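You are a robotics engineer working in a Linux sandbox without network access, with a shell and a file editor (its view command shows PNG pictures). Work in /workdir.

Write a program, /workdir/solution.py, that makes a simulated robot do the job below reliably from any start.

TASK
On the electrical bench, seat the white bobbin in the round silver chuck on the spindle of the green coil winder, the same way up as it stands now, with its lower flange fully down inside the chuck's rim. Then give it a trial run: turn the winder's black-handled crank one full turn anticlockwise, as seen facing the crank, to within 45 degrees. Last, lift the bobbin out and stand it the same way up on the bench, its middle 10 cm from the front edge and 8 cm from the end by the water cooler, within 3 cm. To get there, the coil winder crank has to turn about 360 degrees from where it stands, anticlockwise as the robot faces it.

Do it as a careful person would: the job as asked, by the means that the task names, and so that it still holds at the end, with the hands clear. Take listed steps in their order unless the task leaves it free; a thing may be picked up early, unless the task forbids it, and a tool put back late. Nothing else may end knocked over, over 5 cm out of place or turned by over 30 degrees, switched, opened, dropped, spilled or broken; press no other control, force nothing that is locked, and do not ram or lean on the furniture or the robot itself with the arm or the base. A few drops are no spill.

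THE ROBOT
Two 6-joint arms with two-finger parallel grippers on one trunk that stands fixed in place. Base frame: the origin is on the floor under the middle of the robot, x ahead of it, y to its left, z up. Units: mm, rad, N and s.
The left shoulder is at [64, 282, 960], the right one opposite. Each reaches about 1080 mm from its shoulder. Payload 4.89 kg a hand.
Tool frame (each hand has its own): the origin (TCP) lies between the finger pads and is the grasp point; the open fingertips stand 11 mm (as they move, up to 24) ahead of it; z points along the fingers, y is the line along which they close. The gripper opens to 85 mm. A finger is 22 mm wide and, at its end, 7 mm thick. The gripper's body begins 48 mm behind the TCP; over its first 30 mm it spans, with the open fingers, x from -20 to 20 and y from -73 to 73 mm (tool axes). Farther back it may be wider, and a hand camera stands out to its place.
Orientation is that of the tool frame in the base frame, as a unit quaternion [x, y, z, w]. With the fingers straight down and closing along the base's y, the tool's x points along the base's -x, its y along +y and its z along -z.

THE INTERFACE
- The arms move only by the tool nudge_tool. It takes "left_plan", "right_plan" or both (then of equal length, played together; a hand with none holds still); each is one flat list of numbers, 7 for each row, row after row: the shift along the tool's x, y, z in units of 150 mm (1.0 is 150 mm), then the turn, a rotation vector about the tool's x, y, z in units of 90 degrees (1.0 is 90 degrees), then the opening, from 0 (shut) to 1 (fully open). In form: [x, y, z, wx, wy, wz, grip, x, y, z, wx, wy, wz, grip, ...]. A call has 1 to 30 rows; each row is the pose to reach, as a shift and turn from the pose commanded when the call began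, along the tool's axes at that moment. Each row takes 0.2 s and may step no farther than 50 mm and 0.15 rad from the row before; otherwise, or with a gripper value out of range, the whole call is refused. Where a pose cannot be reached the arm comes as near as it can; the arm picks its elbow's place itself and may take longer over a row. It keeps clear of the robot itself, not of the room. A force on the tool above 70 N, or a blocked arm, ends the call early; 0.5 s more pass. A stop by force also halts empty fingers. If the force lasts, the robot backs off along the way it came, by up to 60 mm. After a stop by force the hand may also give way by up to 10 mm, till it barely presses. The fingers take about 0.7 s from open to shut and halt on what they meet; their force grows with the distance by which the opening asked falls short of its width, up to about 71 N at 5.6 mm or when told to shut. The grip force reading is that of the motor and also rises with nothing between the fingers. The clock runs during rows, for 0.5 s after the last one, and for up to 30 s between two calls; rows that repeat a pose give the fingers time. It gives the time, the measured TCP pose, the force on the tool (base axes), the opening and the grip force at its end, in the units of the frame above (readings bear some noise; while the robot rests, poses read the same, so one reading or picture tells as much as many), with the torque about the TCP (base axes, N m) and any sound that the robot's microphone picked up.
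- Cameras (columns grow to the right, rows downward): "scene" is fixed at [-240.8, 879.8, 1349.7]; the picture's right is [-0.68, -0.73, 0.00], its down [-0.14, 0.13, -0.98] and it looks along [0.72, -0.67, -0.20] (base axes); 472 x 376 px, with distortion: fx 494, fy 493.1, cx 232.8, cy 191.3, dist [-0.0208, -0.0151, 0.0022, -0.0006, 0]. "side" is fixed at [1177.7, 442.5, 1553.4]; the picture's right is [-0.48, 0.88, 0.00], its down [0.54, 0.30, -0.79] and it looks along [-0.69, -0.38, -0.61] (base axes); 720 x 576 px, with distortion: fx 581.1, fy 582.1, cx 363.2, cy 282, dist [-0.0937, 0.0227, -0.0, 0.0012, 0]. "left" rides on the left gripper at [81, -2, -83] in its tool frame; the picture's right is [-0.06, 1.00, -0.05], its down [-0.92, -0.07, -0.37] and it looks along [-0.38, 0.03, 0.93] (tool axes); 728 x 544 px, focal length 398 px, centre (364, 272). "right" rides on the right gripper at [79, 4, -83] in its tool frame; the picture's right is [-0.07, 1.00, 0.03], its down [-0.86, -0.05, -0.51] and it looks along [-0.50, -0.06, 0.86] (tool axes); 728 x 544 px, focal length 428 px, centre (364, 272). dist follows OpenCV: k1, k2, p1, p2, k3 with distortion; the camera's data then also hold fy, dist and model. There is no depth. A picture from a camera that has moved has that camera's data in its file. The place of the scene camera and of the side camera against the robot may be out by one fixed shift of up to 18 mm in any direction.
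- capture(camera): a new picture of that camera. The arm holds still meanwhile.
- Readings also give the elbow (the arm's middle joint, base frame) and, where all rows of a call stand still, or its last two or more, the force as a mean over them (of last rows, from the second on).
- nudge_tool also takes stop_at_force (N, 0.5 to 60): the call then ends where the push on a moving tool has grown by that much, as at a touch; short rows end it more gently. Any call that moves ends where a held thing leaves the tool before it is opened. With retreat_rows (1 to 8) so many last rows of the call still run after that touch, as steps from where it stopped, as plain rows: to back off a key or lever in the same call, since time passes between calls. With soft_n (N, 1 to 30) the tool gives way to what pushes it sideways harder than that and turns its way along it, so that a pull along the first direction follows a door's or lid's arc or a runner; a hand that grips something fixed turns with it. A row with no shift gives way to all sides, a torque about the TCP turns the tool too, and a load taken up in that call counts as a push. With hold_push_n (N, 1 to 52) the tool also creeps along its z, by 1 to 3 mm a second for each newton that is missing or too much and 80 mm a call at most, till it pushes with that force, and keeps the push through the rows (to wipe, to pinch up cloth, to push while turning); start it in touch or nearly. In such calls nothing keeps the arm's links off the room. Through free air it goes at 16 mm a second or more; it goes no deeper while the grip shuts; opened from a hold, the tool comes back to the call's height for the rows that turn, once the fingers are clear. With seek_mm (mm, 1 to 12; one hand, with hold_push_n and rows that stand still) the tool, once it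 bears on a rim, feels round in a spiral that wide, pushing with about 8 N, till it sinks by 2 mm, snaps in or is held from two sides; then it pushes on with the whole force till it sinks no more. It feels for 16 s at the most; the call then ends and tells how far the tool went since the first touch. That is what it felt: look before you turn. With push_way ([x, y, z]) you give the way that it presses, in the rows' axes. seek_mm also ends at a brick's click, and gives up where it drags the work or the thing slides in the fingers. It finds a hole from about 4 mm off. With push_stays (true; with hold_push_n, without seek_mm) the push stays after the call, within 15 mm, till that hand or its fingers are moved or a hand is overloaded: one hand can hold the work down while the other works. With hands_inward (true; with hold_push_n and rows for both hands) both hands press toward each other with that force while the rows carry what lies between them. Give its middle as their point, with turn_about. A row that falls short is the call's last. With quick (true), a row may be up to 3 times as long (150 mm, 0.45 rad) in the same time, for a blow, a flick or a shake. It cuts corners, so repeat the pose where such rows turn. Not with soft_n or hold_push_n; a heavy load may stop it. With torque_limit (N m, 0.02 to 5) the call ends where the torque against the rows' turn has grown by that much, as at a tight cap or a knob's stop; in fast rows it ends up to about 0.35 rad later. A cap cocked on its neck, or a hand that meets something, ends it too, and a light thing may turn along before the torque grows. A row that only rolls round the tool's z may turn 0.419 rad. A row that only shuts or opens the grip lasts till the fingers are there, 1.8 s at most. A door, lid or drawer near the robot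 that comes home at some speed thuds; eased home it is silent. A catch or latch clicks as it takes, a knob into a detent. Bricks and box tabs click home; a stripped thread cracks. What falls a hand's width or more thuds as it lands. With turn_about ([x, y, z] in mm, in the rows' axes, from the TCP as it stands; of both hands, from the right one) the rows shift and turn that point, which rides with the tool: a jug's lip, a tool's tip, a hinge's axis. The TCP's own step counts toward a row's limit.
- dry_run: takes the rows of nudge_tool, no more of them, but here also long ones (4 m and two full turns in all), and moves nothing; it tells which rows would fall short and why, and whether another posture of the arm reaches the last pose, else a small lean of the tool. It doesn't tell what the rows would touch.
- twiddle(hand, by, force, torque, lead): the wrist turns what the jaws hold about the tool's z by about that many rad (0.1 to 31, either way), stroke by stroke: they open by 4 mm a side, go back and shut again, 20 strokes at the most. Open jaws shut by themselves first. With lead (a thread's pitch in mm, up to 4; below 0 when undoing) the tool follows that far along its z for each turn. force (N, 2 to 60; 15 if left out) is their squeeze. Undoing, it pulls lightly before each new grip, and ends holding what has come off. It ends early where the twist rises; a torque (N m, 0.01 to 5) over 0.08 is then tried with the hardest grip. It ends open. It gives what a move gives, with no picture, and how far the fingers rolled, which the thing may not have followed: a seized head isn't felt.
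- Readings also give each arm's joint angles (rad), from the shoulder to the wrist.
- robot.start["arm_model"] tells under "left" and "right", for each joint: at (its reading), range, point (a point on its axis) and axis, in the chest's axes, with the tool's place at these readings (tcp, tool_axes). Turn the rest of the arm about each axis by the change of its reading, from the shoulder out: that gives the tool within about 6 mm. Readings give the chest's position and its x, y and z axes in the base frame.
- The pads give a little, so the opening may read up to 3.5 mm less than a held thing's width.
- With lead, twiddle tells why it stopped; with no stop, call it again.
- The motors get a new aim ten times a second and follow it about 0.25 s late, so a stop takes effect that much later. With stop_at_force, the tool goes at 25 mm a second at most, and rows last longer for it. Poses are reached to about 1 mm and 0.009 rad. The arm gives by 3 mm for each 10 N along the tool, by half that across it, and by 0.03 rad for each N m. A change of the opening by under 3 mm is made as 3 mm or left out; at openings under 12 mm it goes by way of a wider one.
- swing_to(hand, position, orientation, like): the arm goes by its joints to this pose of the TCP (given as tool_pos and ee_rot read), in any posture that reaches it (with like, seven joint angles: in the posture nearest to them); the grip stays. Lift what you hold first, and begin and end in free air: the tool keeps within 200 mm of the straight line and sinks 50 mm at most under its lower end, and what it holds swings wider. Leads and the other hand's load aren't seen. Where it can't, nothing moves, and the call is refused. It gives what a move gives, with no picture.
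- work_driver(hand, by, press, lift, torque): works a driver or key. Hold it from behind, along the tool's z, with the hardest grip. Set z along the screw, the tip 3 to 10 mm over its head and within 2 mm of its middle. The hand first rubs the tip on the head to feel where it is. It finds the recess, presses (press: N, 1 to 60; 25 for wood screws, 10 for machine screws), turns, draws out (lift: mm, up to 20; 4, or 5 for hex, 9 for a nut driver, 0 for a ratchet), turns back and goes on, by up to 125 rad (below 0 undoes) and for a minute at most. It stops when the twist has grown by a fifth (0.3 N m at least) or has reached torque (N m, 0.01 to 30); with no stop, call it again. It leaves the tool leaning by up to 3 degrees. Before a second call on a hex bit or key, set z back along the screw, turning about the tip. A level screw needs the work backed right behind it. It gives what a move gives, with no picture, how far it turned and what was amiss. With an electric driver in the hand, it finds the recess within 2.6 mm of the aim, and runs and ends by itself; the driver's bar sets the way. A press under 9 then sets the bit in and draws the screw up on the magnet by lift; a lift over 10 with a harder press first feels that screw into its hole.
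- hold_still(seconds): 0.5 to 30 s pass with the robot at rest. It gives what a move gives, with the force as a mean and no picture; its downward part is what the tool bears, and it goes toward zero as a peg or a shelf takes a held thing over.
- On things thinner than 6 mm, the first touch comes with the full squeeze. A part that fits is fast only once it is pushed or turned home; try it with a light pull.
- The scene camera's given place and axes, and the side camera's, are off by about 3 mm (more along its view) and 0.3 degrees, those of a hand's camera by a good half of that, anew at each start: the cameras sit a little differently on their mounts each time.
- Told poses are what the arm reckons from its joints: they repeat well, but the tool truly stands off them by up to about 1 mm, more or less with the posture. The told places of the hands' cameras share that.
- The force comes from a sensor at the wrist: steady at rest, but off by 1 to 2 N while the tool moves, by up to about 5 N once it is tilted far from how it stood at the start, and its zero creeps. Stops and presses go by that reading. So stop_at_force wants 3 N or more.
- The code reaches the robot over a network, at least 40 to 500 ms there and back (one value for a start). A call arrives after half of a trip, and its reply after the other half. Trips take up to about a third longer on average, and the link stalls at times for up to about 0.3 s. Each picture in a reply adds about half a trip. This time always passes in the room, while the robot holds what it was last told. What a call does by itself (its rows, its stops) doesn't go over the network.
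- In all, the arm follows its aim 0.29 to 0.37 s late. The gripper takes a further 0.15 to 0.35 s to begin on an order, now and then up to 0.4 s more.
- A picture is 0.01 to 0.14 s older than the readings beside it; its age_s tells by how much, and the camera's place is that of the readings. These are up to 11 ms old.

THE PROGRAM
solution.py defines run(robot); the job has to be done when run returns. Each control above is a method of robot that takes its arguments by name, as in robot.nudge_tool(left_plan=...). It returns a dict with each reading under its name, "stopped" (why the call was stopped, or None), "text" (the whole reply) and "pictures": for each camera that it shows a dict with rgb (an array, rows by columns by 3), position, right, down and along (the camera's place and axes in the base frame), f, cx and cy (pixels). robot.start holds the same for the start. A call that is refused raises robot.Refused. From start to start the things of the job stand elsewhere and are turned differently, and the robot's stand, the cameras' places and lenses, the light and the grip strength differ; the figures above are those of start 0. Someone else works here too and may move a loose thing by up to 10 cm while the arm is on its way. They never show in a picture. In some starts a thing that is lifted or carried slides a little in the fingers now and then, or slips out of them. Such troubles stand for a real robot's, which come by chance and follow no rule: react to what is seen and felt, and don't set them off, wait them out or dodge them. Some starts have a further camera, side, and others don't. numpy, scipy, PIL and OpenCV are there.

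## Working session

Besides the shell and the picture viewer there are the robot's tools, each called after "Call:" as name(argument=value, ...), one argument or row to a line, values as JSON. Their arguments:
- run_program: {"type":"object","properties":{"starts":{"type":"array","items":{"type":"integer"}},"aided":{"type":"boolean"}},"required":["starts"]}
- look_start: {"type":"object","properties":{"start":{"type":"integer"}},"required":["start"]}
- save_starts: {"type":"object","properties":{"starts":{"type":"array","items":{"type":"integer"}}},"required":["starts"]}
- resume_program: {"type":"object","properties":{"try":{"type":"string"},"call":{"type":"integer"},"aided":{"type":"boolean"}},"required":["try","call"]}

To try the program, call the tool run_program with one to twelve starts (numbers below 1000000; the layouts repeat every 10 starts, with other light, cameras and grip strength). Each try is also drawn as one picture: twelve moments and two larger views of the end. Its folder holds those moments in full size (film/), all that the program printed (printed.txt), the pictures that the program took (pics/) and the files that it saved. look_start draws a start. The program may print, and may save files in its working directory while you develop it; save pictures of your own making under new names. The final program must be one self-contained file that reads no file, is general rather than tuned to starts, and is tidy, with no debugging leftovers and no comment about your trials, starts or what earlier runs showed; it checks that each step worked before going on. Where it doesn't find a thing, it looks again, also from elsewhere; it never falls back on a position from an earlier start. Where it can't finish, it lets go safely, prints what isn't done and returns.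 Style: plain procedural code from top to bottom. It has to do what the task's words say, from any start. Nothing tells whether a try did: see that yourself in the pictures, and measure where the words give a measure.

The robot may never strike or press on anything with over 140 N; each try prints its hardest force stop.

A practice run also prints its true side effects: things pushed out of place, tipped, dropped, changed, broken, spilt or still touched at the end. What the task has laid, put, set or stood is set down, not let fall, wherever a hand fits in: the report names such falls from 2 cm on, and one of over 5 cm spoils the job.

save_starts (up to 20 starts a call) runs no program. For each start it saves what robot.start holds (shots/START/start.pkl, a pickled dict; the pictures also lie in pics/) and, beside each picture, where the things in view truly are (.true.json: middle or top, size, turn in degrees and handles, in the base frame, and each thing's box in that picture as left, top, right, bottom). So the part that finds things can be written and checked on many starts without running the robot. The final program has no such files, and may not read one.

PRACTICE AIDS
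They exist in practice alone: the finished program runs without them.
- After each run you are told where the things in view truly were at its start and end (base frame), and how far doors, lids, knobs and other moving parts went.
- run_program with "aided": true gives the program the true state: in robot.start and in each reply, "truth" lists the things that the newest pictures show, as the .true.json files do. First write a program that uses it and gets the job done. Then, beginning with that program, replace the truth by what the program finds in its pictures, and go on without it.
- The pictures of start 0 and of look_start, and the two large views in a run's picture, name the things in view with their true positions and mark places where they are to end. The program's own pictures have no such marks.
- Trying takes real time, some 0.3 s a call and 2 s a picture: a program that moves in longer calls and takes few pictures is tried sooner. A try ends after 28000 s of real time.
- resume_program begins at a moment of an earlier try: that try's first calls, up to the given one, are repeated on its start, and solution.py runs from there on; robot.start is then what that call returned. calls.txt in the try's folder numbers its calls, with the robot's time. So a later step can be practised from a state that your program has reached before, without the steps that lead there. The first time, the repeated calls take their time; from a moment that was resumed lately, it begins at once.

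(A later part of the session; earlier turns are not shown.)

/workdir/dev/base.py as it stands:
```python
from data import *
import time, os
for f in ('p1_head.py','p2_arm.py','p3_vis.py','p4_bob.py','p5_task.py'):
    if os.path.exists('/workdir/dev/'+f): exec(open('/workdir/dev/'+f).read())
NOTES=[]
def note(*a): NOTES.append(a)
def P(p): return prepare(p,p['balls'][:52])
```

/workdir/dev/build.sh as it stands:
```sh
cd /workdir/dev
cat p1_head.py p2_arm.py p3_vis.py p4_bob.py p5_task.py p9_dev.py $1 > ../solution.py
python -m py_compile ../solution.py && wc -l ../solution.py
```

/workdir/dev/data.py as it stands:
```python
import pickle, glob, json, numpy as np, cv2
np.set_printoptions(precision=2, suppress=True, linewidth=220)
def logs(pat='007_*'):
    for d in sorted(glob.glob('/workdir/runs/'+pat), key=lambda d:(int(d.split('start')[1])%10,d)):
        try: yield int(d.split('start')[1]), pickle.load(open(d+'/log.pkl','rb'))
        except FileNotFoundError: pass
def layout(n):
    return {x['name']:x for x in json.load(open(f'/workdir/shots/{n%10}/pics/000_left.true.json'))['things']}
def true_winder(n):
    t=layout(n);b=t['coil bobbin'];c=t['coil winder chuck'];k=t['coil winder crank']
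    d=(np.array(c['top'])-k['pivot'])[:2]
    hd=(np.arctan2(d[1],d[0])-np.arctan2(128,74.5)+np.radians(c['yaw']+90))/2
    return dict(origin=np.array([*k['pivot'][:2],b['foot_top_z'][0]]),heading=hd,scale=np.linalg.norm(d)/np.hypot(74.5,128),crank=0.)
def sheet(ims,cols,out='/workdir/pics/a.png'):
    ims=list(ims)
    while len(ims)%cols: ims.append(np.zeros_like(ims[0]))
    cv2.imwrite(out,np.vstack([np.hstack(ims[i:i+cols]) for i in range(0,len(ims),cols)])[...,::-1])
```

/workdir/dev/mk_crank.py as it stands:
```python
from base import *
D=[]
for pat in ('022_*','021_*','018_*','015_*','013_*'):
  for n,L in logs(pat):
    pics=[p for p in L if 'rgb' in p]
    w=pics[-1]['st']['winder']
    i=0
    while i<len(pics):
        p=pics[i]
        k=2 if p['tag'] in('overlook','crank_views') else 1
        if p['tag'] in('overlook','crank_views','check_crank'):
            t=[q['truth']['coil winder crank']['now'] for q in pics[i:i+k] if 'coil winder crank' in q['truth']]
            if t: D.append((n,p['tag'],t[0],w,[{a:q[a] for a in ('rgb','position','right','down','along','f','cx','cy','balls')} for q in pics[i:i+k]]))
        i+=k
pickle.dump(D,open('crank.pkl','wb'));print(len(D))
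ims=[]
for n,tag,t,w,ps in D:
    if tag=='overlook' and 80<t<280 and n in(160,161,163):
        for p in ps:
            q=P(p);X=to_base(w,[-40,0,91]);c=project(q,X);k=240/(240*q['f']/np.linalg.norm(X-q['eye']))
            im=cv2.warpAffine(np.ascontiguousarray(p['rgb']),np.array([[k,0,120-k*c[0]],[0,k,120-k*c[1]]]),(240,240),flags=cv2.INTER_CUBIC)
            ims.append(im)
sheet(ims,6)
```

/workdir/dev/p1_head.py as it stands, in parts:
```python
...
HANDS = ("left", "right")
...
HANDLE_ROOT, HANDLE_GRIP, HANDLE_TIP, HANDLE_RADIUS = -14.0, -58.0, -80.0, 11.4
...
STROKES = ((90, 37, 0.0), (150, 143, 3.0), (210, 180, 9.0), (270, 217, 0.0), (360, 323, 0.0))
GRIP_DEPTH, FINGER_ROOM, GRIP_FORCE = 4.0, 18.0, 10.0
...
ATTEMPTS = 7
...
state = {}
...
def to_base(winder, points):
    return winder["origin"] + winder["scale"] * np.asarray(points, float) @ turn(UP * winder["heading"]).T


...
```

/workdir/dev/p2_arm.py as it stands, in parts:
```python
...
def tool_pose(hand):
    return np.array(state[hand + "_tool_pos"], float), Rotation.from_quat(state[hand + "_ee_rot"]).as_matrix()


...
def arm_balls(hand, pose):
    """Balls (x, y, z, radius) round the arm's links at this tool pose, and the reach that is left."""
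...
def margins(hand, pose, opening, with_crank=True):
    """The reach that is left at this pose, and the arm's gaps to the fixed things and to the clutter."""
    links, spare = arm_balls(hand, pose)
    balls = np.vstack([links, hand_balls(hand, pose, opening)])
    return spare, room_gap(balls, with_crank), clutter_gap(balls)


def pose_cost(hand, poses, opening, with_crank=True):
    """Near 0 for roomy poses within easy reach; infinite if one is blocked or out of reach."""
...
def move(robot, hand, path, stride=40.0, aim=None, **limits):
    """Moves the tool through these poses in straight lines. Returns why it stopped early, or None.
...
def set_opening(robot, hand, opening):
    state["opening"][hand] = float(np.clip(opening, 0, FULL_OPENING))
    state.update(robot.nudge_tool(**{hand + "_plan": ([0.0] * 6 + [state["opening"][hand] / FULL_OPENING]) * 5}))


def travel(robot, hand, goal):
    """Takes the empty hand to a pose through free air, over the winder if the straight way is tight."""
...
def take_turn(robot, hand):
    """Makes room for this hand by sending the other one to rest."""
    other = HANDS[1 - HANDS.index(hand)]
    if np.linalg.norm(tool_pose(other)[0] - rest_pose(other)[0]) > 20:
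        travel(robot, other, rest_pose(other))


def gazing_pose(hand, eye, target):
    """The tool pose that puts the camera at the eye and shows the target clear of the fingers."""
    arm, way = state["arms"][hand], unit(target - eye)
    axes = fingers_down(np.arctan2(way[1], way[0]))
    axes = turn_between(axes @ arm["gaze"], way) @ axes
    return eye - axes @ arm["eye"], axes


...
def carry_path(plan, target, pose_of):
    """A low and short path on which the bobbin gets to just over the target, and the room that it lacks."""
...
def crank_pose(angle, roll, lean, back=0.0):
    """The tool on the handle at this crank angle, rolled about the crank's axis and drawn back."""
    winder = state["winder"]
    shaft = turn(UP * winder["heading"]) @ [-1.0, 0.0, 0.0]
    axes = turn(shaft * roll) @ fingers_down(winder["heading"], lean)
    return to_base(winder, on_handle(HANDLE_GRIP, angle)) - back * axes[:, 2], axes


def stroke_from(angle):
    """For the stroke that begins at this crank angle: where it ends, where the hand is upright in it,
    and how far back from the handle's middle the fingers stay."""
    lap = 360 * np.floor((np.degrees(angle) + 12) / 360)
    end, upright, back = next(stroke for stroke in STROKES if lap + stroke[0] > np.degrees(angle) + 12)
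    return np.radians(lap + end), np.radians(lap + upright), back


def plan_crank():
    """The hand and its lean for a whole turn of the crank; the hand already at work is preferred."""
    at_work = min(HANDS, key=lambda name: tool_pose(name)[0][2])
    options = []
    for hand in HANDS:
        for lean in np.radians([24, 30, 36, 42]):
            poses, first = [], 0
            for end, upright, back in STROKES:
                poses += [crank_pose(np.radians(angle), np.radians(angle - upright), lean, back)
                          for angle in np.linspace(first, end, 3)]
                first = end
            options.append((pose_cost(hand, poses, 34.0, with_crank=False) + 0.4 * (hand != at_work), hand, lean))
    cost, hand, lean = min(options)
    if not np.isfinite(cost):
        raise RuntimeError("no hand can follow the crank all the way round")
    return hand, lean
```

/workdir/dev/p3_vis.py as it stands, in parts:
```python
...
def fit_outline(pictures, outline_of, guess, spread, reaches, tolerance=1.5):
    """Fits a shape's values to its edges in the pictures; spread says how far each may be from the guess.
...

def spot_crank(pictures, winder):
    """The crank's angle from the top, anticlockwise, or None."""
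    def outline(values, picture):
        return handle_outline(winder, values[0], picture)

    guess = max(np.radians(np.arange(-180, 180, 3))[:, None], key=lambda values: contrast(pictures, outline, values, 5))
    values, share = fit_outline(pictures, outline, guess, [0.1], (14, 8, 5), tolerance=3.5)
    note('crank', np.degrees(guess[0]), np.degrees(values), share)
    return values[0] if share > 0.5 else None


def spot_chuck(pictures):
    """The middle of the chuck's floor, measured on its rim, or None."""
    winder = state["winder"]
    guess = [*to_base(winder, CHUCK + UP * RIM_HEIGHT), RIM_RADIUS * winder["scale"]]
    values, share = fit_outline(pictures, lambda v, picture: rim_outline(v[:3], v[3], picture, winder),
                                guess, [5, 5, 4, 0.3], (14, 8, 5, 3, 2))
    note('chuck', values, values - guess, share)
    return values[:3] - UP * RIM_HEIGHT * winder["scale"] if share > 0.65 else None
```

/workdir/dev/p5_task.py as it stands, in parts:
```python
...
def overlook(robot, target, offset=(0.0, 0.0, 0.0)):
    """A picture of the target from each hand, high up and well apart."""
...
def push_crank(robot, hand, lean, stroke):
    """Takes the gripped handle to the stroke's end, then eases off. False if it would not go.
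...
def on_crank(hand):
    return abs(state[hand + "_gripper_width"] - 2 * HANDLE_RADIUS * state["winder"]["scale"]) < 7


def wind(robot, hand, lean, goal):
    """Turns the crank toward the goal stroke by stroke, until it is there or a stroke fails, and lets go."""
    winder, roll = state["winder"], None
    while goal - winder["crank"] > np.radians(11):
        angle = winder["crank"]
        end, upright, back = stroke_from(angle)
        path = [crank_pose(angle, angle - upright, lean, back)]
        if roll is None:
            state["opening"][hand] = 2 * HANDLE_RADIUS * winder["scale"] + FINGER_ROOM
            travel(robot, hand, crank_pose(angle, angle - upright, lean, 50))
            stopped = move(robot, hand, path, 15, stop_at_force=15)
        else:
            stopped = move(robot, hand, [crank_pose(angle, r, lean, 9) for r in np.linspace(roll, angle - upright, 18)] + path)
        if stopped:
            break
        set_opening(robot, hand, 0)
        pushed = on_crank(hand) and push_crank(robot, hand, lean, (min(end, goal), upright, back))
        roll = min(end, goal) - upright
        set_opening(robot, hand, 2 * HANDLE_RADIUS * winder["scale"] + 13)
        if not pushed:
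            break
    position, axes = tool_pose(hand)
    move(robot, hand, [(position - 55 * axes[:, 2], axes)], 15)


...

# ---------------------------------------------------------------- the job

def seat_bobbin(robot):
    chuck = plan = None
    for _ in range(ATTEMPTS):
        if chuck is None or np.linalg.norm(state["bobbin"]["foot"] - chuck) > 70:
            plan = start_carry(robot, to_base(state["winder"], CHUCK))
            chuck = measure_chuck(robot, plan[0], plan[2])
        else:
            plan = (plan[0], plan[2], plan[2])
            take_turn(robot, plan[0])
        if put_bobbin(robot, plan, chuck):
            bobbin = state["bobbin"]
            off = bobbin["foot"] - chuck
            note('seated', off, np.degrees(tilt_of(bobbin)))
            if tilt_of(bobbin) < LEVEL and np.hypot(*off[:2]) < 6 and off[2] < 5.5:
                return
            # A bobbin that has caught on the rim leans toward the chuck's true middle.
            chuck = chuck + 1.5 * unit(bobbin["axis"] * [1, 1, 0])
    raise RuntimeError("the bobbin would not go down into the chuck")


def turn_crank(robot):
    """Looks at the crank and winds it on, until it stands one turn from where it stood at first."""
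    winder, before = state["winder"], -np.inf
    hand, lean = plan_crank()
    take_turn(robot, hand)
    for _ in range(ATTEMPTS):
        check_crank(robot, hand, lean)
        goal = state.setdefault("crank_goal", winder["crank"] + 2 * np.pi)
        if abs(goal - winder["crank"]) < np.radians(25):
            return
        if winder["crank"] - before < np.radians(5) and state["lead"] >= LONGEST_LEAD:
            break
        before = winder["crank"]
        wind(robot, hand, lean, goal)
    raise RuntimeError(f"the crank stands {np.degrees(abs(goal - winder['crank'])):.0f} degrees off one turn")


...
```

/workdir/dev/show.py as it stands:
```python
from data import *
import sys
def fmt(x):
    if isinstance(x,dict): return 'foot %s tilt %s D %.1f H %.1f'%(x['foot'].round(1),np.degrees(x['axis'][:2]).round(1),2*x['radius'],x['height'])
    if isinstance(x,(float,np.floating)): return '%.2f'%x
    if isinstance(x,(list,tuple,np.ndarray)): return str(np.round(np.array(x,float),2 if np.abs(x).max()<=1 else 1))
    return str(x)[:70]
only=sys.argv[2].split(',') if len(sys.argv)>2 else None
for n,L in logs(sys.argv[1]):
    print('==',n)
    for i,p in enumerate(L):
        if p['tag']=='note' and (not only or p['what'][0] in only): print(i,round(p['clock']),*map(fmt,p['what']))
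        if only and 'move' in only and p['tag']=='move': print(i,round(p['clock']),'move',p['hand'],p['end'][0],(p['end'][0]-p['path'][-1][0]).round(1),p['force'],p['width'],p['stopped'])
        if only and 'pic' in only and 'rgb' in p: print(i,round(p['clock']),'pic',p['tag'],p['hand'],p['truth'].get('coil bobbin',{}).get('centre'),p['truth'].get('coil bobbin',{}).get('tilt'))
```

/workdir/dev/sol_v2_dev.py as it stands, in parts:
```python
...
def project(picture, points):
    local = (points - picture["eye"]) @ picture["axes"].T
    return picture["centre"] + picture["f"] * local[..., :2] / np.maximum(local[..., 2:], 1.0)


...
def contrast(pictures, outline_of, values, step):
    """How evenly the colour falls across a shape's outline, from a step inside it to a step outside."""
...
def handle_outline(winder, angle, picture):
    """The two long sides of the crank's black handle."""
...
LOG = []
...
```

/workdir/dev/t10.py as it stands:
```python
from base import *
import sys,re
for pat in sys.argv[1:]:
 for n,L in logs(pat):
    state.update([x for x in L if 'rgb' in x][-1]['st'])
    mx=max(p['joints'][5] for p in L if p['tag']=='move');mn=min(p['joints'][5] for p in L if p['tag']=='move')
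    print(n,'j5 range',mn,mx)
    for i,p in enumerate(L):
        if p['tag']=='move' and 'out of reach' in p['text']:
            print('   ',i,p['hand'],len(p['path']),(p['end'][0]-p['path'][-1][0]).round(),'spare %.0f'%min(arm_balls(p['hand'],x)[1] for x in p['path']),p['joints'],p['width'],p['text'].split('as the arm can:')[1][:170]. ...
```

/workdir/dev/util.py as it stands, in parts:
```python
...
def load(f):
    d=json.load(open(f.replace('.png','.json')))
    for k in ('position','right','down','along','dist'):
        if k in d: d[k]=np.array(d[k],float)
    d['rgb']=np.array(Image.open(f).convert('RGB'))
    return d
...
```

```bash
cd /workdir/dev && sed -i 's/C\[:,1\]-C\[:,2\]/C[:,0]-C[:,3]/g' t14.py && python t14.py | grep -v '^area'
```

```text
edge     overlook     bad 3 rms 6.0 true [0.3  0.35 0.4 ] false 0.77 margin [-0.2  -0.    0.03  0.03] [161.  205.5]
edge     crank_views  bad 12 rms 8.1 true [0.42 0.48 0.48] false 0.75 margin [-0.03 -0.02 -0.    0.  ] [161.  264.9]
edge     check_crank  bad 19 rms 6.3 true [0.26 0.27 0.42] false 0.73 margin [-0.44 -0.44 -0.27 -0.25] [169.  179.7]
edge1.2  overlook     bad 3 rms 7.1 true [0.32 0.33 0.47] false 0.77 margin [-0.18 -0.03  0.04  0.07] [163. 210.]
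edge1.2  crank_views  bad 8 rms 8.5 true [0.39 0.43 0.48] false 0.76 margin [-0.06 -0.06  0.02  0.03] [161. 297.]
edge1.2  check_crank  bad 5 rms 8.2 true [0.42 0.42 0.46] false 0.70 margin [-0.08 -0.05 -0.    0.02] [169.  179.7]
edge1    overlook     bad 4 rms 6.8 true [0.35 0.36 0.49] false 0.77 margin [-0.14 -0.05  0.07  0.09] [163. 210.]
edge1    crank_views  bad 8 rms 8.6 true [0.41 0.43 0.49] false 0.77 margin [-0.05 -0.05  0.02  0.03] [161.  264.9]
edge1    check_crank  bad 2 rms 8.1 true [0.37 0.37 0.47] false 0.68 margin [-0.1  -0.09  0.01  0.03] [169.  179.7]
both     overlook     bad 3 rms 5.7 true [0.04 0.14 0.16] false 0.62 margin [-0.33  0.04  0.14  0.14] [161.  205.5]
both     crank_views  bad 12 rms 7.9 true [-0.01  0.27  0.33] false 0.55 margin [-0.12 -0.06 -0.02 -0.  ] [161. 297.]
both     check_crank  bad 10 rms 6.5 true [0.16 0.18 0.41] false 0.79 margin [-0.61 -0.6  -0.23 -0.22] [169.  179.7]
both1    overlook     bad 7 rms 6.2 true [0.   0.03 0.06] false 0.42 margin [-0.29 -0.05  0.    0.03] [163. 210.]
both1    crank_views  bad 11 rms 8.2 true [-0.25 -0.2   0.22] false 0.59 margin [-0.47 -0.29 -0.01  0.04] [161.  264.9]
both1    check_crank  bad 7 rms 8.3 true [0.19 0.23 0.36] false 0.57 margin [-0.32 -0.18 -0.03  0.01] [169.  179.7]
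e+a      overlook     bad 2 rms 4.0 true [0.91 0.97 0.98] false 1.25 margin [-0.04  0.2   0.23  0.24] [161.  205.5]
e+a      crank_views  bad 5 rms 6.6 true [0.73 0.75 0.77] false 1.08 margin [0.01 0.01 0.05 0.06] [161. 297.]
e+a      check_crank  bad 5 rms 6.1 true [0.75 0.75 0.75] false 0.97 margin [-0.06 -0.06 -0.06 -0.05] [161.  116.2]
b+a      overlook     bad 5 rms 4.7 true [0.27 0.49 0.5 ] false 0.86 margin [-0.15  0.09  0.13  0.2 ] [161.  -0.]
b+a      crank_views  bad 10 rms 8.0 true [-0.02  0.01  0.54] false 0.93 margin [-0.36 -0.17  0.08  0.16] [161.  264.9]
b+a      check_crank  bad 2 rms 7.8 true [0.61 0.62 0.63] false 0.67 margin [-0.    0.05  0.08  0.13] [115.   0.]
```

```bash
cd /workdir/dev && cat > v5.py <<'E'
from base import *
D=pickle.load(open('crank.pkl','rb'));ims=[]
for n,tag,t,w,ps in D:
    if tag=='overlook' and 200<t<215 and n in(161,163):
        qs=[P(p) for p in ps]
        outline=lambda v,p:handle_outline(w,v[0],p)
        A=np.arange(-180,180,3);c=np.array([contrast(qs,outline,[np.radians(a)],5) for a in A]);print(n,t,A[c.argmax()],c.max())
        for p,q in zip(ps,qs):
            X=to_base(w,[-40,0,91]);c0=project(q,X);k=400/(240*q['f']/np.linalg.norm(X-q['eye']));M=np.array([[k,0,200-k*c0[0]],[0,k,200-k*c0[1]]])
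            im=cv2.warpAffine(np.ascontiguousarray(p['rgb']),M,(400,400),flags=cv2.INTER_CUBIC)
            for a,col in((t,(255,255,0)),(A[c.argmax()],(255,0,0))):
                o=handle_outline(w,np.radians(a),q)
                for x in project(q,o[0][o[4]]):cv2.circle(im,tuple(np.round(M@[*x,1]).astype(int)),1,col,-1)
            ims.append(im)
sheet(ims,4)
E
python v5.py
```

```text
161 205.5 -75 0.7077394540530932
163 210.0 -150 0.3275409740173508
```

View /workdir/pics/a.png

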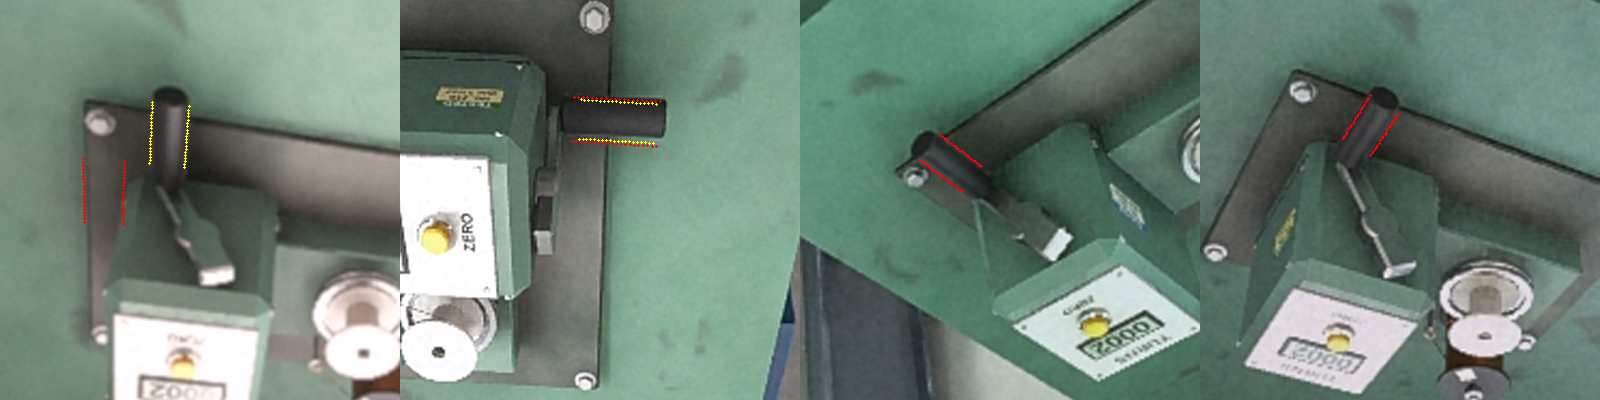

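```bash
cd /workdir/dev && python - <<'E'
import re
s=open('p3_vis.py').read()
a=s.index('def spot_crank');b=s.index('def spot_chuck')
s=s[:a]+'''def spot_crank(pictures, winder):
    """The crank's angle from the top, anticlockwise, or None. Angles near the last known one are favoured."""
    def outline(values, picture):
        return handle_outline(winder, values[0], picture)

    changes = np.radians(np.arange(-180, 180, 3))
    guesses = winder.get("crank", 0.0) + changes[:, None]
    scores = np.array([contrast(pictures, outline, guess, 5) for guess in guesses])
    if "crank" in winder:
        scores[np.abs(changes) < 0.5] += 0.3
    values, share = fit_outline(pictures, outline, guesses[np.argmax(scores)], [0.1], (14, 8, 5), tolerance=3.5)
    note('crank', np.degrees(guesses[np.argmax(scores)]), np.degrees(values), share)
    return values[0] if share > 0.5 else None


'''+s[b:]
open('p3_vis.py','w').write(s)
s=open('p5_task.py').read()
a=s.index('def wind(');b=s.index('# ---------------------------------------------------------------- the job')
s=s[:a]+'''def wind(robot, goal):
    """Turns the crank toward the goal stroke by stroke, until it is there or a stroke fails, and lets go."""
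    winder, roll = state["winder"], 0.0
    hand, lean = plan_crank()
    take_turn(robot, hand)
    state["opening"][hand] = 2 * HANDLE_RADIUS * winder["scale"] + FINGER_ROOM
    travel(robot, hand, crank_pose(winder["crank"], roll, lean, 50))
    going = not move(robot, hand, [crank_pose(winder["crank"], roll, lean, 9)], 15, stop_at_force=15)
    while going and goal - winder["crank"] > np.radians(11):
        angle = winder["crank"]
        end, upright, back = stroke_from(angle)
        path = [crank_pose(angle, step, lean, 9) for step in np.linspace(roll, angle - upright, 18)]
        if move(robot, hand, path + [crank_pose(angle, angle - upright, lean, back)]):
            break
        set_opening(robot, hand, 0)
        going = on_crank(hand) and push_crank(robot, hand, lean, (min(end, goal), upright, back))
        roll = min(end, goal) - upright
        set_opening(robot, hand, 2 * HANDLE_RADIUS * winder["scale"] + 13)
    position, axes = tool_pose(hand)
    move(robot, hand, [(position - 55 * axes[:, 2], axes)], 15)


def check_crank(robot):
    """Sets the crank's angle by sight; its whole turns are counted from where the hand has taken it."""
    winder = state["winder"]
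    for offset in ((0, 0, 0), (40, 80, 30), (40, -80, 30)):
        angle = spot_crank(overlook(robot, winder["origin"], offset), winder)
        if angle is not None:
            winder["crank"] = angle
            return
    raise RuntimeError("the crank's handle could not be made out")


'''+s[b:]
s=s.replace('''    hand, lean = plan_crank()
    take_turn(robot, hand)
    for _ in range(ATTEMPTS):
        check_crank(robot, hand, lean)''','''    for _ in range(ATTEMPTS):
        check_crank(robot)''').replace('wind(robot, hand, lean, goal)','wind(robot, goal)')
open('p5_task.py','w').write(s)
E
cat > t15.py <<'E'
from base import *
for pat in ('018_*','013_*'):
 for n,L in logs(pat):
    state.update([x for x in L if 'rgb' in x][-1]['st']);w=state['winder']
    sp=[round(arm_balls(h,gazing_pose(h,state['lookout']+o+[0,220 if h=='left' else -220,0],w['origin']))[1]) for o in ((0, 0, 0), (40, 80, 30), (40, -80, 30)) for h in HANDS]
    out=[]
    for hand in HANDS:
        best=None
        for lean in np.radians([24, 30, 36, 42]):
            poses, first = [], 0
            for end, upright, back in STROKES:
                poses += [crank_pose(np.radians(angle), np.radians(angle - upright), lean, back) for angle in np.linspace(first, end, 3)]
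                first = end
            c=pose_cost(hand, poses, 34.0, with_crank=False);m=np.min([margins(hand,p,34.,False) for p in poses],axis=0)
            e=np.min([margins(hand,crank_pose(a,0,lean,b),40.,False) for a in np.radians(np.arange(0,360,15)) for b in (9,50)],axis=0)
            if best is None or c<best[0]: best=(c,np.degrees(lean),m,e)
        out.append('%s %.2f lean %.0f %s entry %s'%(hand,best[0],best[1],best[2].round(),best[3].round()))
    print(n,sp,*out,sep=' | ')
E
python t15.py
```

```text
130 | [152, 146, 118, 59, 100, 119] | left 1.62 lean 36 [39.  8. 86.] entry [205.  13. 172.] | right 1.60 lean 36 [ 39.   8. 160.] entry [202.  13. 242.]
150 | [132, 121, 89, 37, 62, 91] | left 1.59 lean 36 [39.  8. 95.] entry [203.  13. 172.] | right 1.57 lean 36 [ 39.   8. 161.] entry [201.  13. 237.]
151 | [188, 202, 189, 115, 146, 178] | left 3.01 lean 24 [ 62.   4. 121.] entry [229.   9. 209.] | right inf lean 24 [-27.   4. 121.] entry [167.   9. 209.]
152 | [99, 128, 73, 58, 17, 84] | left 1.83 lean 36 [39.  7. 76.] entry [163.  12. 159.] | right 1.79 lean 36 [ 39.   7. 149.] entry [225.  12. 226.]
143 | [191, 148, 190, 192, 169, 164] | left 4.16 lean 42 [15.  3. 81.] entry [108.   9. 146.] | right 3.88 lean 24 [ 19.   3. 115.] entry [104.   8. 201.]
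153 | [139, 165, 150, 207, 227, 173] | left 4.17 lean 42 [12.  3. 81.] entry [105.   9. 147.] | right 3.88 lean 24 [ 17.   3. 116.] entry [103.   8. 204.]
154 | [160, 208, 173, 140, 171, 196] | left 2.95 lean 36 [38.  4. 81.] entry [210.  10. 156.] | right 2.92 lean 24 [ 59.   4. 119.] entry [195.   9. 206.]
155 | [182, 163, 156, 110, 93, 148] | left 2.00 lean 42 [28.  7. 71.] entry [126.  12. 158.] | right 1.85 lean 36 [ 39.   7. 153.] entry [177.  12. 233.]
156 | [198, 178, 194, 153, 142, 186] | left 3.01 lean 36 [35.  4. 65.] entry [147.  10. 147.] | right 2.92 lean 24 [ 58.   4. 119.] entry [226.   9. 207.]
157 | [135, 207, 155, 118, 187, 182] | left 2.83 lean 36 [39.  4. 73.] entry [230.  10. 150.] | right 2.81 lean 36 [ 39.   4. 137.] entry [221.  10. 207.]
158 | [139, 149, 110, 76, 54, 107] | left 1.77 lean 36 [39.  7. 87.] entry [149.  13. 173.] | right 1.73 lean 36 [ 39.   7. 161.] entry [229.  13. 238.]
159 | [146, 130, 123, 128, 56, 151] | left 2.29 lean 42 [15.  6. 81.] entry [105.  12. 163.] | right 1.99 lean 36 [ 40.   6. 155.] entry [189.  12. 231.]
110 | [103, 104, 64, 22, 31, 75] | left 1.73 lean 36 [39.  7. 82.] entry [205.  13. 165.] | right 1.71 lean 36 [ 39.   7. 154.] entry [202.  13. 236.]
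111 | [179, 220, 175, 151, 178, 202] | left 3.16 lean 24 [ 62.   4. 119.] entry [229.   9. 208.] | right inf lean 24 [-25.   4. 119.] entry [168.   9. 208.]
121 | [160, 212, 163, 143, 178, 203] | left 3.08 lean 24 [ 63.   4. 119.] entry [229.   9. 209.] | right inf lean 24 [-30.   4. 119.] entry [162.   9. 209.]
112 | [172, 173, 139, 97, 90, 142] | left 1.81 lean 36 [39.  7. 80.] entry [160.  12. 163.] | right 1.76 lean 36 [ 39.   7. 152.] entry [224.  12. 229.]
113 | [160, 176, 169, 165, 182, 188] | left 3.77 lean 42 [11.  3. 87.] entry [105.   9. 152.] | right 3.52 lean 24 [ 20.   4. 120.] entry [104.   9. 207.]
123 | [145, 176, 154, 197, 215, 186] | left 3.82 lean 42 [ 8.  3. 83.] entry [102.   9. 147.] | right 3.56 lean 24 [ 18.   4. 116.] entry [103.   9. 199.]
114 | [150, 206, 165, 144, 187, 203] | left 2.76 lean 36 [38.  5. 78.] entry [206.  10. 154.] | right 2.73 lean 36 [ 39.   5. 139.] entry [232.  10. 208.]
115 | [107, 127, 84, 58, 19, 86] | left 2.05 lean 42 [28.  6. 71.] entry [127.  12. 157.] | right 1.90 lean 36 [ 39.   7. 151.] entry [179.  12. 228.]
116 | [162, 183, 164, 173, 185, 191] | left 3.11 lean 36 [38.  4. 64.] entry [149.  10. 145.] | right 3.01 lean 24 [ 57.   4. 117.] entry [224.   9. 203.]
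117 | [128, 148, 158, 62, 155, 126] | left 2.72 lean 36 [39.  5. 78.] entry [233.  10. 155.] | right 2.70 lean 36 [ 39.   5. 142.] entry [223.  10. 208.]
118 | [122, 128, 91, 57, 40, 88] | left 1.80 lean 36 [39.  7. 84.] entry [150.  13. 176.] | right 1.75 lean 36 [ 39.   7. 164.] entry [229.  13. 245.]
119 | [148, 134, 132, 133, 53, 142] | left 2.20 lean 42 [17.  6. 73.] entry [107.  12. 157.] | right 2.01 lean 36 [ 40.   6. 150.] entry [188.  12. 228.]
```

```bash
cd /workdir/dev && python - <<'E'
s=open('p2_arm.py').read()
s=s.replace('''    """The hand and its lean for a whole turn of the crank; the hand already at work is preferred."""
    at_work = min(HANDS, key=lambda name: tool_pose(name)[0][2])
''','''    """The hand and its lean for a whole turn of the crank."""
''').replace(" + 0.4 * (hand != at_work), hand, lean))",", hand, lean))")
open('p2_arm.py','w').write(s)
E
cat > f1.py <<'E'

# faults: strokes given up early
COUNT = {}
def nth(k):
    COUNT[k] = COUNT.get(k, 0) + 1; return COUNT[k]
ATTEMPTS = 14
_pc = push_crank
def push_crank(robot, hand, lean, stroke):
    _pc(robot, hand, lean, (min(stroke[0], state['winder']['crank'] + np.radians(45 if stroke[2] == 0 else 30)), *stroke[1:])); return False
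_cc = check_crank
def check_crank(robot):
    a = np.degrees(state['winder']['crank']); _cc(robot)
    print('%.0f/%.0f/%.0f' % (a, np.degrees(state['winder']['crank']), [x for x in LOG if 'coil winder crank' in x.get('truth', {})][-1]['truth']['coil winder crank']['now']), end=' ')
E
sh build.sh f1.py
```

```text
1131 ../solution.py
```

Call:
run_program(
  starts=[160,161,163,169,154],
  aided=true,
)

```text
start 160: the program ran to its end; ended at 495 s after 199 calls; force stops 0; side effects: none; picture: runs/023_start160/film.png
truly, at the start (base frame, mm): coil bobbin middle [783.0, 302.0, 929.0], turned -149.0 degrees; coil winder chuck top [814.0, 151.0, 958.0], turned -86.0 degrees; coil winder crank middle [720.0, 16.0, 1028.0], turned to -0.0 degrees (shut 0.0, open 360.0); coil winder zero button middle [801.0, 22.0, 1058.0], slid to -0.0 (shut 0.0, open 4.0)
truly, at the end (base frame, mm): coil bobbin middle [659.0, -103.0, 929.0], turned -103.0 degrees; coil winder chuck top [814.0, 151.0, 958.0], turned -86.0 degrees; coil winder crank middle [721.0, 15.0, 1028.0], turned to 359.2 degrees (shut 0.0, open 360.0)
truly, parts that move: coil winder crank turns from 0 (shut) to 360 (open) degrees: -0 at the start, -0 to 359.2 on the way, 359.2 at the end; coil winder zero button slides from 0 (shut) to 4 (open) mm: -0 at the start, -0 to -0 on the way, -0 at the end; coil winder spindle turns from 0 (shut) to 360 (open) degrees: -0 at the start, -0.1 to 1436.8 on the way, 1436.8 at the end; coil winder supply spool turns from 0 (shut) to 360 (open) degrees: 0 at the start, 0 to 723 on the way, 723 at the end; fuse tester test button slides from 0 (shut) to 4 (open) mm: -0 at the start, -0 to -0 on the way, -0 at the end; electrical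 bench pliers drawer slides from 0 (shut) to 348 (open) mm: 0 at the start, 0 to 0 on the way, 0 at the end; electrical bench bobbins drawer slides from 0 (shut) to 348 (open) mm: 0 at the start, 0 to 0 on the way, 0 at the end
-0/-1/0 40/40/41 85/86/87 117/119/118 152/153/151 184/186/184 210/210/209 255/255/253 270/270/268 314/312/314 357/358/359 358/358/359

start 161: the program ran to its end; ended at 480 s after 190 calls; force stops 0; side effects: none; picture: runs/023_start161/film.png
truly, at the start (base frame, mm): coil bobbin middle [723.0, 106.0, 830.0], turned 111.0 degrees; coil winder chuck top [762.0, -44.0, 855.0], turned -142.0 degrees; coil winder crank middle [616.0, -42.0, 917.0], turned to -0.0 degrees (shut 0.0, open 360.0); coil winder zero button middle [661.0, -99.0, 943.0], slid to -0.0 (shut 0.0, open 4.0); cartridge fuse middle [879.0, 193.0, 843.0], turned -142.0 degrees; coil winder spindle middle [762.0, -44.0, 852.0], turned to -0.0 degrees (shut 0.0, open 360.0); cartridge fuse middle [919.0, 224.0, 843.0], turned -142.0 degrees
truly, at the end (base frame, mm): coil bobbin middle [515.0, -61.0, 830.0], turned 93.0 degrees; coil winder chuck top [762.0, -44.0, 855.0], turned -142.0 degrees; coil winder crank middle [614.0, -44.0, 917.0], turned to 354.6 degrees (shut 0.0, open 360.0)
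truly, parts that move: coil winder crank turns from 0 (shut) to 360 (open) degrees: -0 at the start, -0 to 354.6 on the way, 354.6 at the end; coil winder zero button slides from 0 (shut) to 4 (open) mm: -0 at the start, -0 to -0 on the way, -0 at the end; coil winder spindle turns from 0 (shut) to 360 (open) degrees: -0 at the start, -0 to 1418.5 on the way, 1418.5 at the end; coil winder supply spool turns from 0 (shut) to 360 (open) degrees: 0 at the start, 0 to 526.7 on the way, 526.7 at the end; fuse tester test button slides from 0 (shut) to 4 (open) mm: -0 at the start, -0 to -0 on the way, -0 at the end; electrical bench pliers drawer slides from 0 (shut) to 309 (open) mm: 48.2 at the start, 48.2 to 48.2 on the way, 48.2 at the end
-2/-1/0 40/44/45 91/101/94 131/131/125 150/149/145 179/180/175 210/213/207 258/259/256 304/303/308 351/350/355 350/350/355

start 163: the program ran to its end; ended at 280 s after 112 calls; force stops 0; side effects: none; picture: runs/023_start163/film.png
truly, at the start (base frame, mm): coil bobbin middle [746.0, 114.0, 806.0], turned 136.0 degrees; coil winder chuck top [950.0, 101.0, 832.0], turned -84.0 degrees; coil winder crank middle [873.0, -19.0, 893.0], turned to -0.0 degrees (shut 0.0, open 360.0); coil winder zero button middle [943.0, -12.0, 918.0], slid to -0.0 (shut 0.0, open 4.0); cartridge fuse middle [815.0, 323.0, 821.0], turned -84.0 degrees
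truly, at the end (base frame, mm): coil bobbin middle [951.0, 101.0, 851.0], turned 114.0 degrees; coil winder chuck top [950.0, 101.0, 832.0], turned -84.0 degrees; coil winder crank middle [872.0, -16.0, 840.0], turned to 174.6 degrees (shut 0.0, open 360.0)
truly, parts that move: coil winder crank turns from 0 (shut) to 360 (open) degrees: -0 at the start, -0 to 174.6 on the way, 174.6 at the end; coil winder zero button slides from 0 (shut) to 4 (open) mm: -0 at the start, -0 to -0 on the way, -0 at the end; coil winder spindle turns from 0 (shut) to 360 (open) degrees: -0 at the start, -0.2 to 698.4 on the way, 698.4 at the end; coil winder supply spool turns from 0 (shut) to 360 (open) degrees: 0 at the start, 0 to 245.9 on the way, 245.9 at the end; fuse tester test button slides from 0 (shut) to 4 (open) mm: -0 at the start, -0 to -0 on the way, -0 at the end; electrical bench pliers drawer slides from 0 (shut) to 303 (open) mm: 48.1 at the start, 48.1 to 48.1 on the way, 48.1 at the end; electrical bench bobbins drawer slides from 0 (shut) to 303 (open) mm: 0 at the start, 0 to 0 on the way, 0 at the end
-1/-1/-0 41/39/40 83/80/83 111/113/111 142/144/143 Not done: turn the crank; stand the bobbin on the bench; see that the crank has stayed at one turn. Reason: the crank's handle could not be made out

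start 169: the program ran to its end; ended at 567 s after 257 calls; force stops 0; side effects: none; picture: runs/023_start169/film.png
truly, at the start (base frame, mm): coil bobbin middle [605.0, -104.0, 906.0], turned -122.0 degrees; coil winder chuck top [840.0, -71.0, 934.0], turned -96.0 degrees; coil winder crank middle [729.0, -183.0, 1001.0], turned to -0.0 degrees (shut 0.0, open 360.0); coil winder zero button middle [806.0, -191.0, 1030.0], slid to -0.0 (shut 0.0, open 4.0)
truly, at the end (base frame, mm): coil bobbin middle [656.0, -280.0, 906.0], turned -78.0 degrees; coil winder chuck top [840.0, -71.0, 934.0], turned -96.0 degrees; coil winder crank middle [729.0, -183.0, 1001.0], turned to 360.2 degrees (shut 0.0, open 360.0)
truly, parts that move: coil winder crank turns from 0 (shut) to 360 (open) degrees: -0 at the start, -0.1 to 360.2 on the way, 360.2 at the end; coil winder zero button slides from 0 (shut) to 4 (open) mm: -0 at the start, -0 to -0 on the way, -0 at the end; coil winder spindle turns from 0 (shut) to 360 (open) degrees: -0 at the start, -0.4 to 1440.7 on the way, 1440.7 at the end; coil winder supply spool turns from 0 (shut) to 360 (open) degrees: 0 at the start, 0 to 693.2 on the way, 693.2 at the end; fuse tester test button slides from 0 (shut) to 4 (open) mm: -0 at the start, -0 to -0 on the way, -0 at the end; electrical bench pliers drawer slides from 0 (shut) to 336 (open) mm: 0 at the start, 0 to 0 on the way, 0 at the end; electrical bench bobbins drawer slides from 0 (shut) to 336 (open) mm: 0 at the start, 0 to 0 on the way, 0 at the end
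-0/3/0 46/43/45 87/85/90 116/116/119 147/147/149 178/177/179 208/206/208 253/254/251 269/271/266 312/313/312 358/363/360 363/363/360

start 154: the program ran to its end; ended at 432 s after 199 calls; force stops 0; side effects: none; picture: runs/023_start154/film.png
truly, at the start (base frame, mm): coil bobbin middle [682.0, 184.0, 829.0], turned 106.0 degrees; coil winder chuck top [828.0, 101.0, 855.0], turned -89.0 degrees; coil winder crank middle [738.0, -16.0, 918.0], turned to -0.0 degrees (shut 0.0, open 360.0); cartridge fuse middle [709.0, 308.0, 844.0], turned -125.0 degrees; cartridge fuse middle [709.0, 390.0, 844.0], turned -89.0 degrees; cartridge fuse middle [708.0, 443.0, 844.0], turned -89.0 degrees; cartridge fuse middle [708.0, 495.0, 844.0], turned -89.0 degrees; fuse tester test button middle [851.0, 450.0, 852.0], slid to -0.0 (shut 0.0, open 4.0); coil winder spindle middle [828.0, 101.0, 853.0], turned to -0.0 degrees (shut 0.0, open 360.0); coil winder zero button middle [810.0, -15.0, 945.0], slid to -0.0 (shut 0.0, open 4.0); electrical bench pliers drawer middle [702.0, 388.0, 682.0], slid to 59.9 (shut 0.0, open 313.0); coil winder supply spool middle [905.0, 130.0, 853.0], turned to 0.0 degrees (shut 0.0, open 360.0)
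truly, at the end (base frame, mm): coil bobbin middle [689.0, -109.0, 829.0], turned -180.0 degrees; coil winder chuck top [828.0, 101.0, 855.0], turned -89.0 degrees; coil winder crank middle [737.0, -13.0, 918.0], turned to 367.0 degrees (shut 0.0, open 360.0)
truly, parts that move: coil winder crank turns from 0 (shut) to 360 (open) degrees: -0 at the start, -0 to 367 on the way, 367 at the end; fuse tester test button slides from 0 (shut) to 4 (open) mm: -0 at the start, -0 to -0 on the way, -0 at the end; coil winder spindle turns from 0 (shut) to 360 (open) degrees: -0 at the start, -0 to 1467.9 on the way, 1467.9 at the end; coil winder zero button slides from 0 (shut) to 4 (open) mm: -0 at the start, -0 to -0 on the way, -0 at the end; electrical bench pliers drawer slides from 0 (shut) to 313 (open) mm: 59.9 at the start, 59.9 to 59.9 on the way, 59.9 at the end; coil winder supply spool turns from 0 (shut) to 360 (open) degrees: 0 at the start, 0 to 302 on the way, 302 at the end; electrical bench bobbins drawer slides from 0 (shut) to 313 (open) mm: 0 at the start, 0 to 0 on the way, 0 at the end
-1/-0/0 42/43/45 88/88/92 122/120/121 152/150/149 180/179/178 209/207/205 253/252/249 270/269/266 313/315/316 362/367/367 367/367/367
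```

```bash
cd /workdir/dev && sed -i "s/for pat in ('022_\*'/for pat in ('023_*','022_*'/" mk_crank.py && python mk_crank.py && cat > t12.py <<'E'
from base import *
import base
D=pickle.load(open('crank.pkl','rb'))
D=[(n,tag,t,w,[P(p) for p in ps]) for n,tag,t,w,ps in D if tag=='overlook']
def wrap(a): return (a+180)%360-180
def job(W):
    base.DARK=W;r=[]
    for n,tag,t,w,ps in D:
        spot_crank(ps,dict(w,crank=np.radians(t+6)));_,g,v,s=NOTES[-1]
        spot_crank(ps,{k:x for k,x in w.items() if k!='crank'});_,g2,v2,s2=NOTES[-1]
        r.append((wrap(v[0]-t),s,wrap(v2[0]-t),abs(wrap(t))<20))
    r=np.array(r);z=r[:,3]>0
    return W,len(r),'rms %.1f'%np.sqrt((r[:,0]**2).mean()),np.sort(np.abs(r[:,0]))[-4:],'share',np.sort(r[:,1])[:5],'free bad',(np.abs(r[:,2])>15).sum(),'at top',np.abs(r[z,2]).max().round(1),r[z,1].min().round(2)
from multiprocessing import Pool
for x in Pool(4).map(job,((1.5,-2,.25),(1.2,-2,.25),(1,-2,.5),(1.2,-2,.4))): print(*x)
E
python t12.py; python show.py 023_start169 held,confirm,seated,stood,carry,down,bobbin,grip | cut -c1-170; python t10.py '023_*'
```

```text
369
(1.5, -2, 0.25) 181 rms 2.5 [5.97 7.21 7.66 9.3 ] share [0.25 0.3  0.4  0.48 0.5 ] free bad 5 at top 5.8 0.48
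(1.2, -2, 0.25) 181 rms 3.5 [ 7.96 14.91 17.84 18.16] share [0.51 0.51 0.53 0.53 0.53] free bad 9 at top 5.9 0.51
(1, -2, 0.5) 181 rms 3.0 [ 6.21  7.36  7.92 18.3 ] share [0.5  0.51 0.53 0.53 0.53] free bad 6 at top 5.9 0.5
(1.2, -2, 0.4) 181 rms 3.0 [ 6.91  7.34  7.93 18.35] share [0.49 0.5  0.5  0.51 0.51] free bad 6 at top 5.9 0.5
== 169
7 5 bobbin foot [ 605.5 -106.6  884.7] tilt [ 0.8 -0.1] D 55.7 H 41.2 [0.53 1.   0.59 0.55 0.53]
20 26 bobbin foot [ 605.9 -107.3  883.3] tilt [ 0.3 -0.1] D 55.5 H 41.3 [0.   1.   0.27 0.22 0.31]
21 26 confirm foot [ 606.8 -107.9  882.2] tilt [ 0.3 -0.1] D 56.0 H 41.5 1.00 [ 1.3 -1.2 -2.5]
28 34 grip 54.20 13.00
30 38 carry stopped in row 14 (left hand): the held thing left the tool; the comma
33 42 bobbin foot [701.6 -52.5 882.6] tilt [ 0.2 -0.1] D 55.9 H 41.3 [0.36 1.   0.4  0.23 0.13]
45 57 bobbin foot [704.2 -50.7 881.9] tilt [0.1 0.2] D 56.1 H 41.1 [0.41 1.   0.43 0.26 0.13]
46 57 confirm foot [703.5 -50.9 882.4] tilt [0.  0.1] D 55.9 H 41.4 1.00 [ 1.9  1.6 -0.3]
53 66 grip 53.90 22.80
55 67 carry stopped in row 6 (left hand): the held thing left the tool; the comman
58 72 bobbin foot [700.8 -39.9 882.5] tilt [ 0.8 -0.3] D 55.9 H 41.5 [0.29 1.   0.22 0.17 0.  ]
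70 86 bobbin foot [702.3 -40.1 881.5] tilt [0.2 0.1] D 56.1 H 41.2 [0.58 1.   0.56 0.21 0.27]
71 86 confirm foot [701.2 -40.1 882.4] tilt [0.2 0.1] D 55.9 H 41.4 1.00 [ 0.36 -0.2  -0.18]
78 94 grip 54.20 22.20
80 97 carry stopped in row 11 (left hand): the held thing left the tool; the comma
83 102 bobbin foot [748.7 -56.3 888.7] tilt [ 0.7 -0.5] D 56.5 H 41.6 [0.32 1.   0.24 0.   0.19]
95 113 bobbin foot [749.8 -55.8 889.1] tilt [0.1 0.1] D 56.3 H 42.0 [0.28 1.   0.22 0.21 0.14]
96 113 confirm foot [748.5 -55.4 890.8] tilt [ 0.3 -0. ] D 55.9 H 41.5 0.97 [-0.2  0.9  2.1]
103 121 grip 55.30 18.60
105 125 carry None
107 125 held foot [840.7 -73.4 957.9] tilt [-0.6  0.2] D 55.9 H 42.1 0.95 [-0.3 -1.  -0.9]
110 127 held foot [840.4 -73.5 944.7] tilt [0.5 0.1] D 55.9 H 42.1 0.92 [ 0.15 -0.12  0.33]
112 131 down stopped in row 11 (left hand): the force on the tool changed by as muc [-0.  -0.7  1.1] [-0.3 -0.7  0.7]
118 139 bobbin foot [840.9 -73.8 931.2] tilt [ 0.5 -0.1] D 56.0 H 41.6 [0.95 0.96 0.23 0.32 0.18]
119 139 confirm foot [840.2 -73.3 932. ] tilt [ 0.6 -0.4] D 55.9 H 41.5 0.99 [-0.4 -0.1  1.4]
120 139 seated [-0.4 -0.1  1.4] 0.71
271 518 bobbin foot [840.6 -74.1 931.8] tilt [0.2 0.1] D 55.8 H 42.0 [0.95 0.95 0.29 0.17 0.23]
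272 518 confirm foot [840.9 -74.3 932.1] tilt [0.1 0.2] D 55.9 H 41.5 0.98 [ 0.75 -0.98  0.08]
279 527 grip 55.30 17.40
281 536 carry None
283 536 held foot [ 661.  -277.3  886.4] tilt [-0.3 -8.5] D 55.9 H 42.1 0.95 [  3.3   4.7 -19.9]
286 538 held foot [ 662.1 -280.3  892.9] tilt [-0.1 -0.5] D 55.9 H 42.2 0.94 [-0.42  0.11 -0.2 ]
289 540 held foot [ 660.4 -282.1  895.8] tilt [ 0.  -0.1] D 56.0 H 42.3 0.96 [ 0.69 -0.38 -0.03]
291 544 down stopped in row 11 (left hand): the force on the tool changed by as muc [ 0.13 -0.12  0.59] [-0.7 -1.3  0.8]
297 552 bobbin foot [ 659.6 -281.3  882.7] tilt [-0.3  0.1] D 55.7 H 41.9 [0.   0.96 0.16 0.23 0.15]
298 552 confirm foot [ 659.5 -281.4  882.9] tilt [0.1 0.1] D 55.9 H 41.6 0.95 [-0.7  0.3  1. ]
299 552 stood [-0.7  0.3  1. ] 0.08
160 j5 range 0.934 2.616
161 j5 range 0.665 2.461
163 j5 range 0.656 2.478
154 j5 range 0.787 2.546
169 j5 range 0.831 2.615
```

```bash
cd /workdir/dev && python - <<'E'
s=open('p3_vis.py').read()
s=s.replace("    return values[0] if share > 0.5 else None","    return values[0] if share > 0.45 else None")
open('p3_vis.py','w').write(s)
s=open('p5_task.py').read()
s=s.replace('''    """Sets the crank's angle by sight; its whole turns are counted from where the hand has taken it."""
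''','''    """Corrects the crank's angle by sight; its whole turns are counted from where the hand has taken it.

    Low down the handle hardly shows against the grey plate. Then it stays where the fingers last felt it.
    """
''').replace('''            return
    raise RuntimeError("the crank's handle could not be made out")
''','''            return
    if np.cos(winder["crank"]) > 0:
        raise RuntimeError("the crank's handle could not be made out")
''')
open('p5_task.py','w').write(s)
E
cat > f3.py <<'E'

# fault: the carry is given up half way
def carry(robot, hand, target, axes):
    path = carry_path((hand, tool_pose(hand)[1], axes), target, held_pose)[0]
    move(robot, hand, path[:max(2, len(path) * int(1 + state['radius'] * 100 % 3) // 4)], 20)
    raise RuntimeError('made-up fault')
E
sh build.sh f3.py
```

```text
1128 ../solution.py
```

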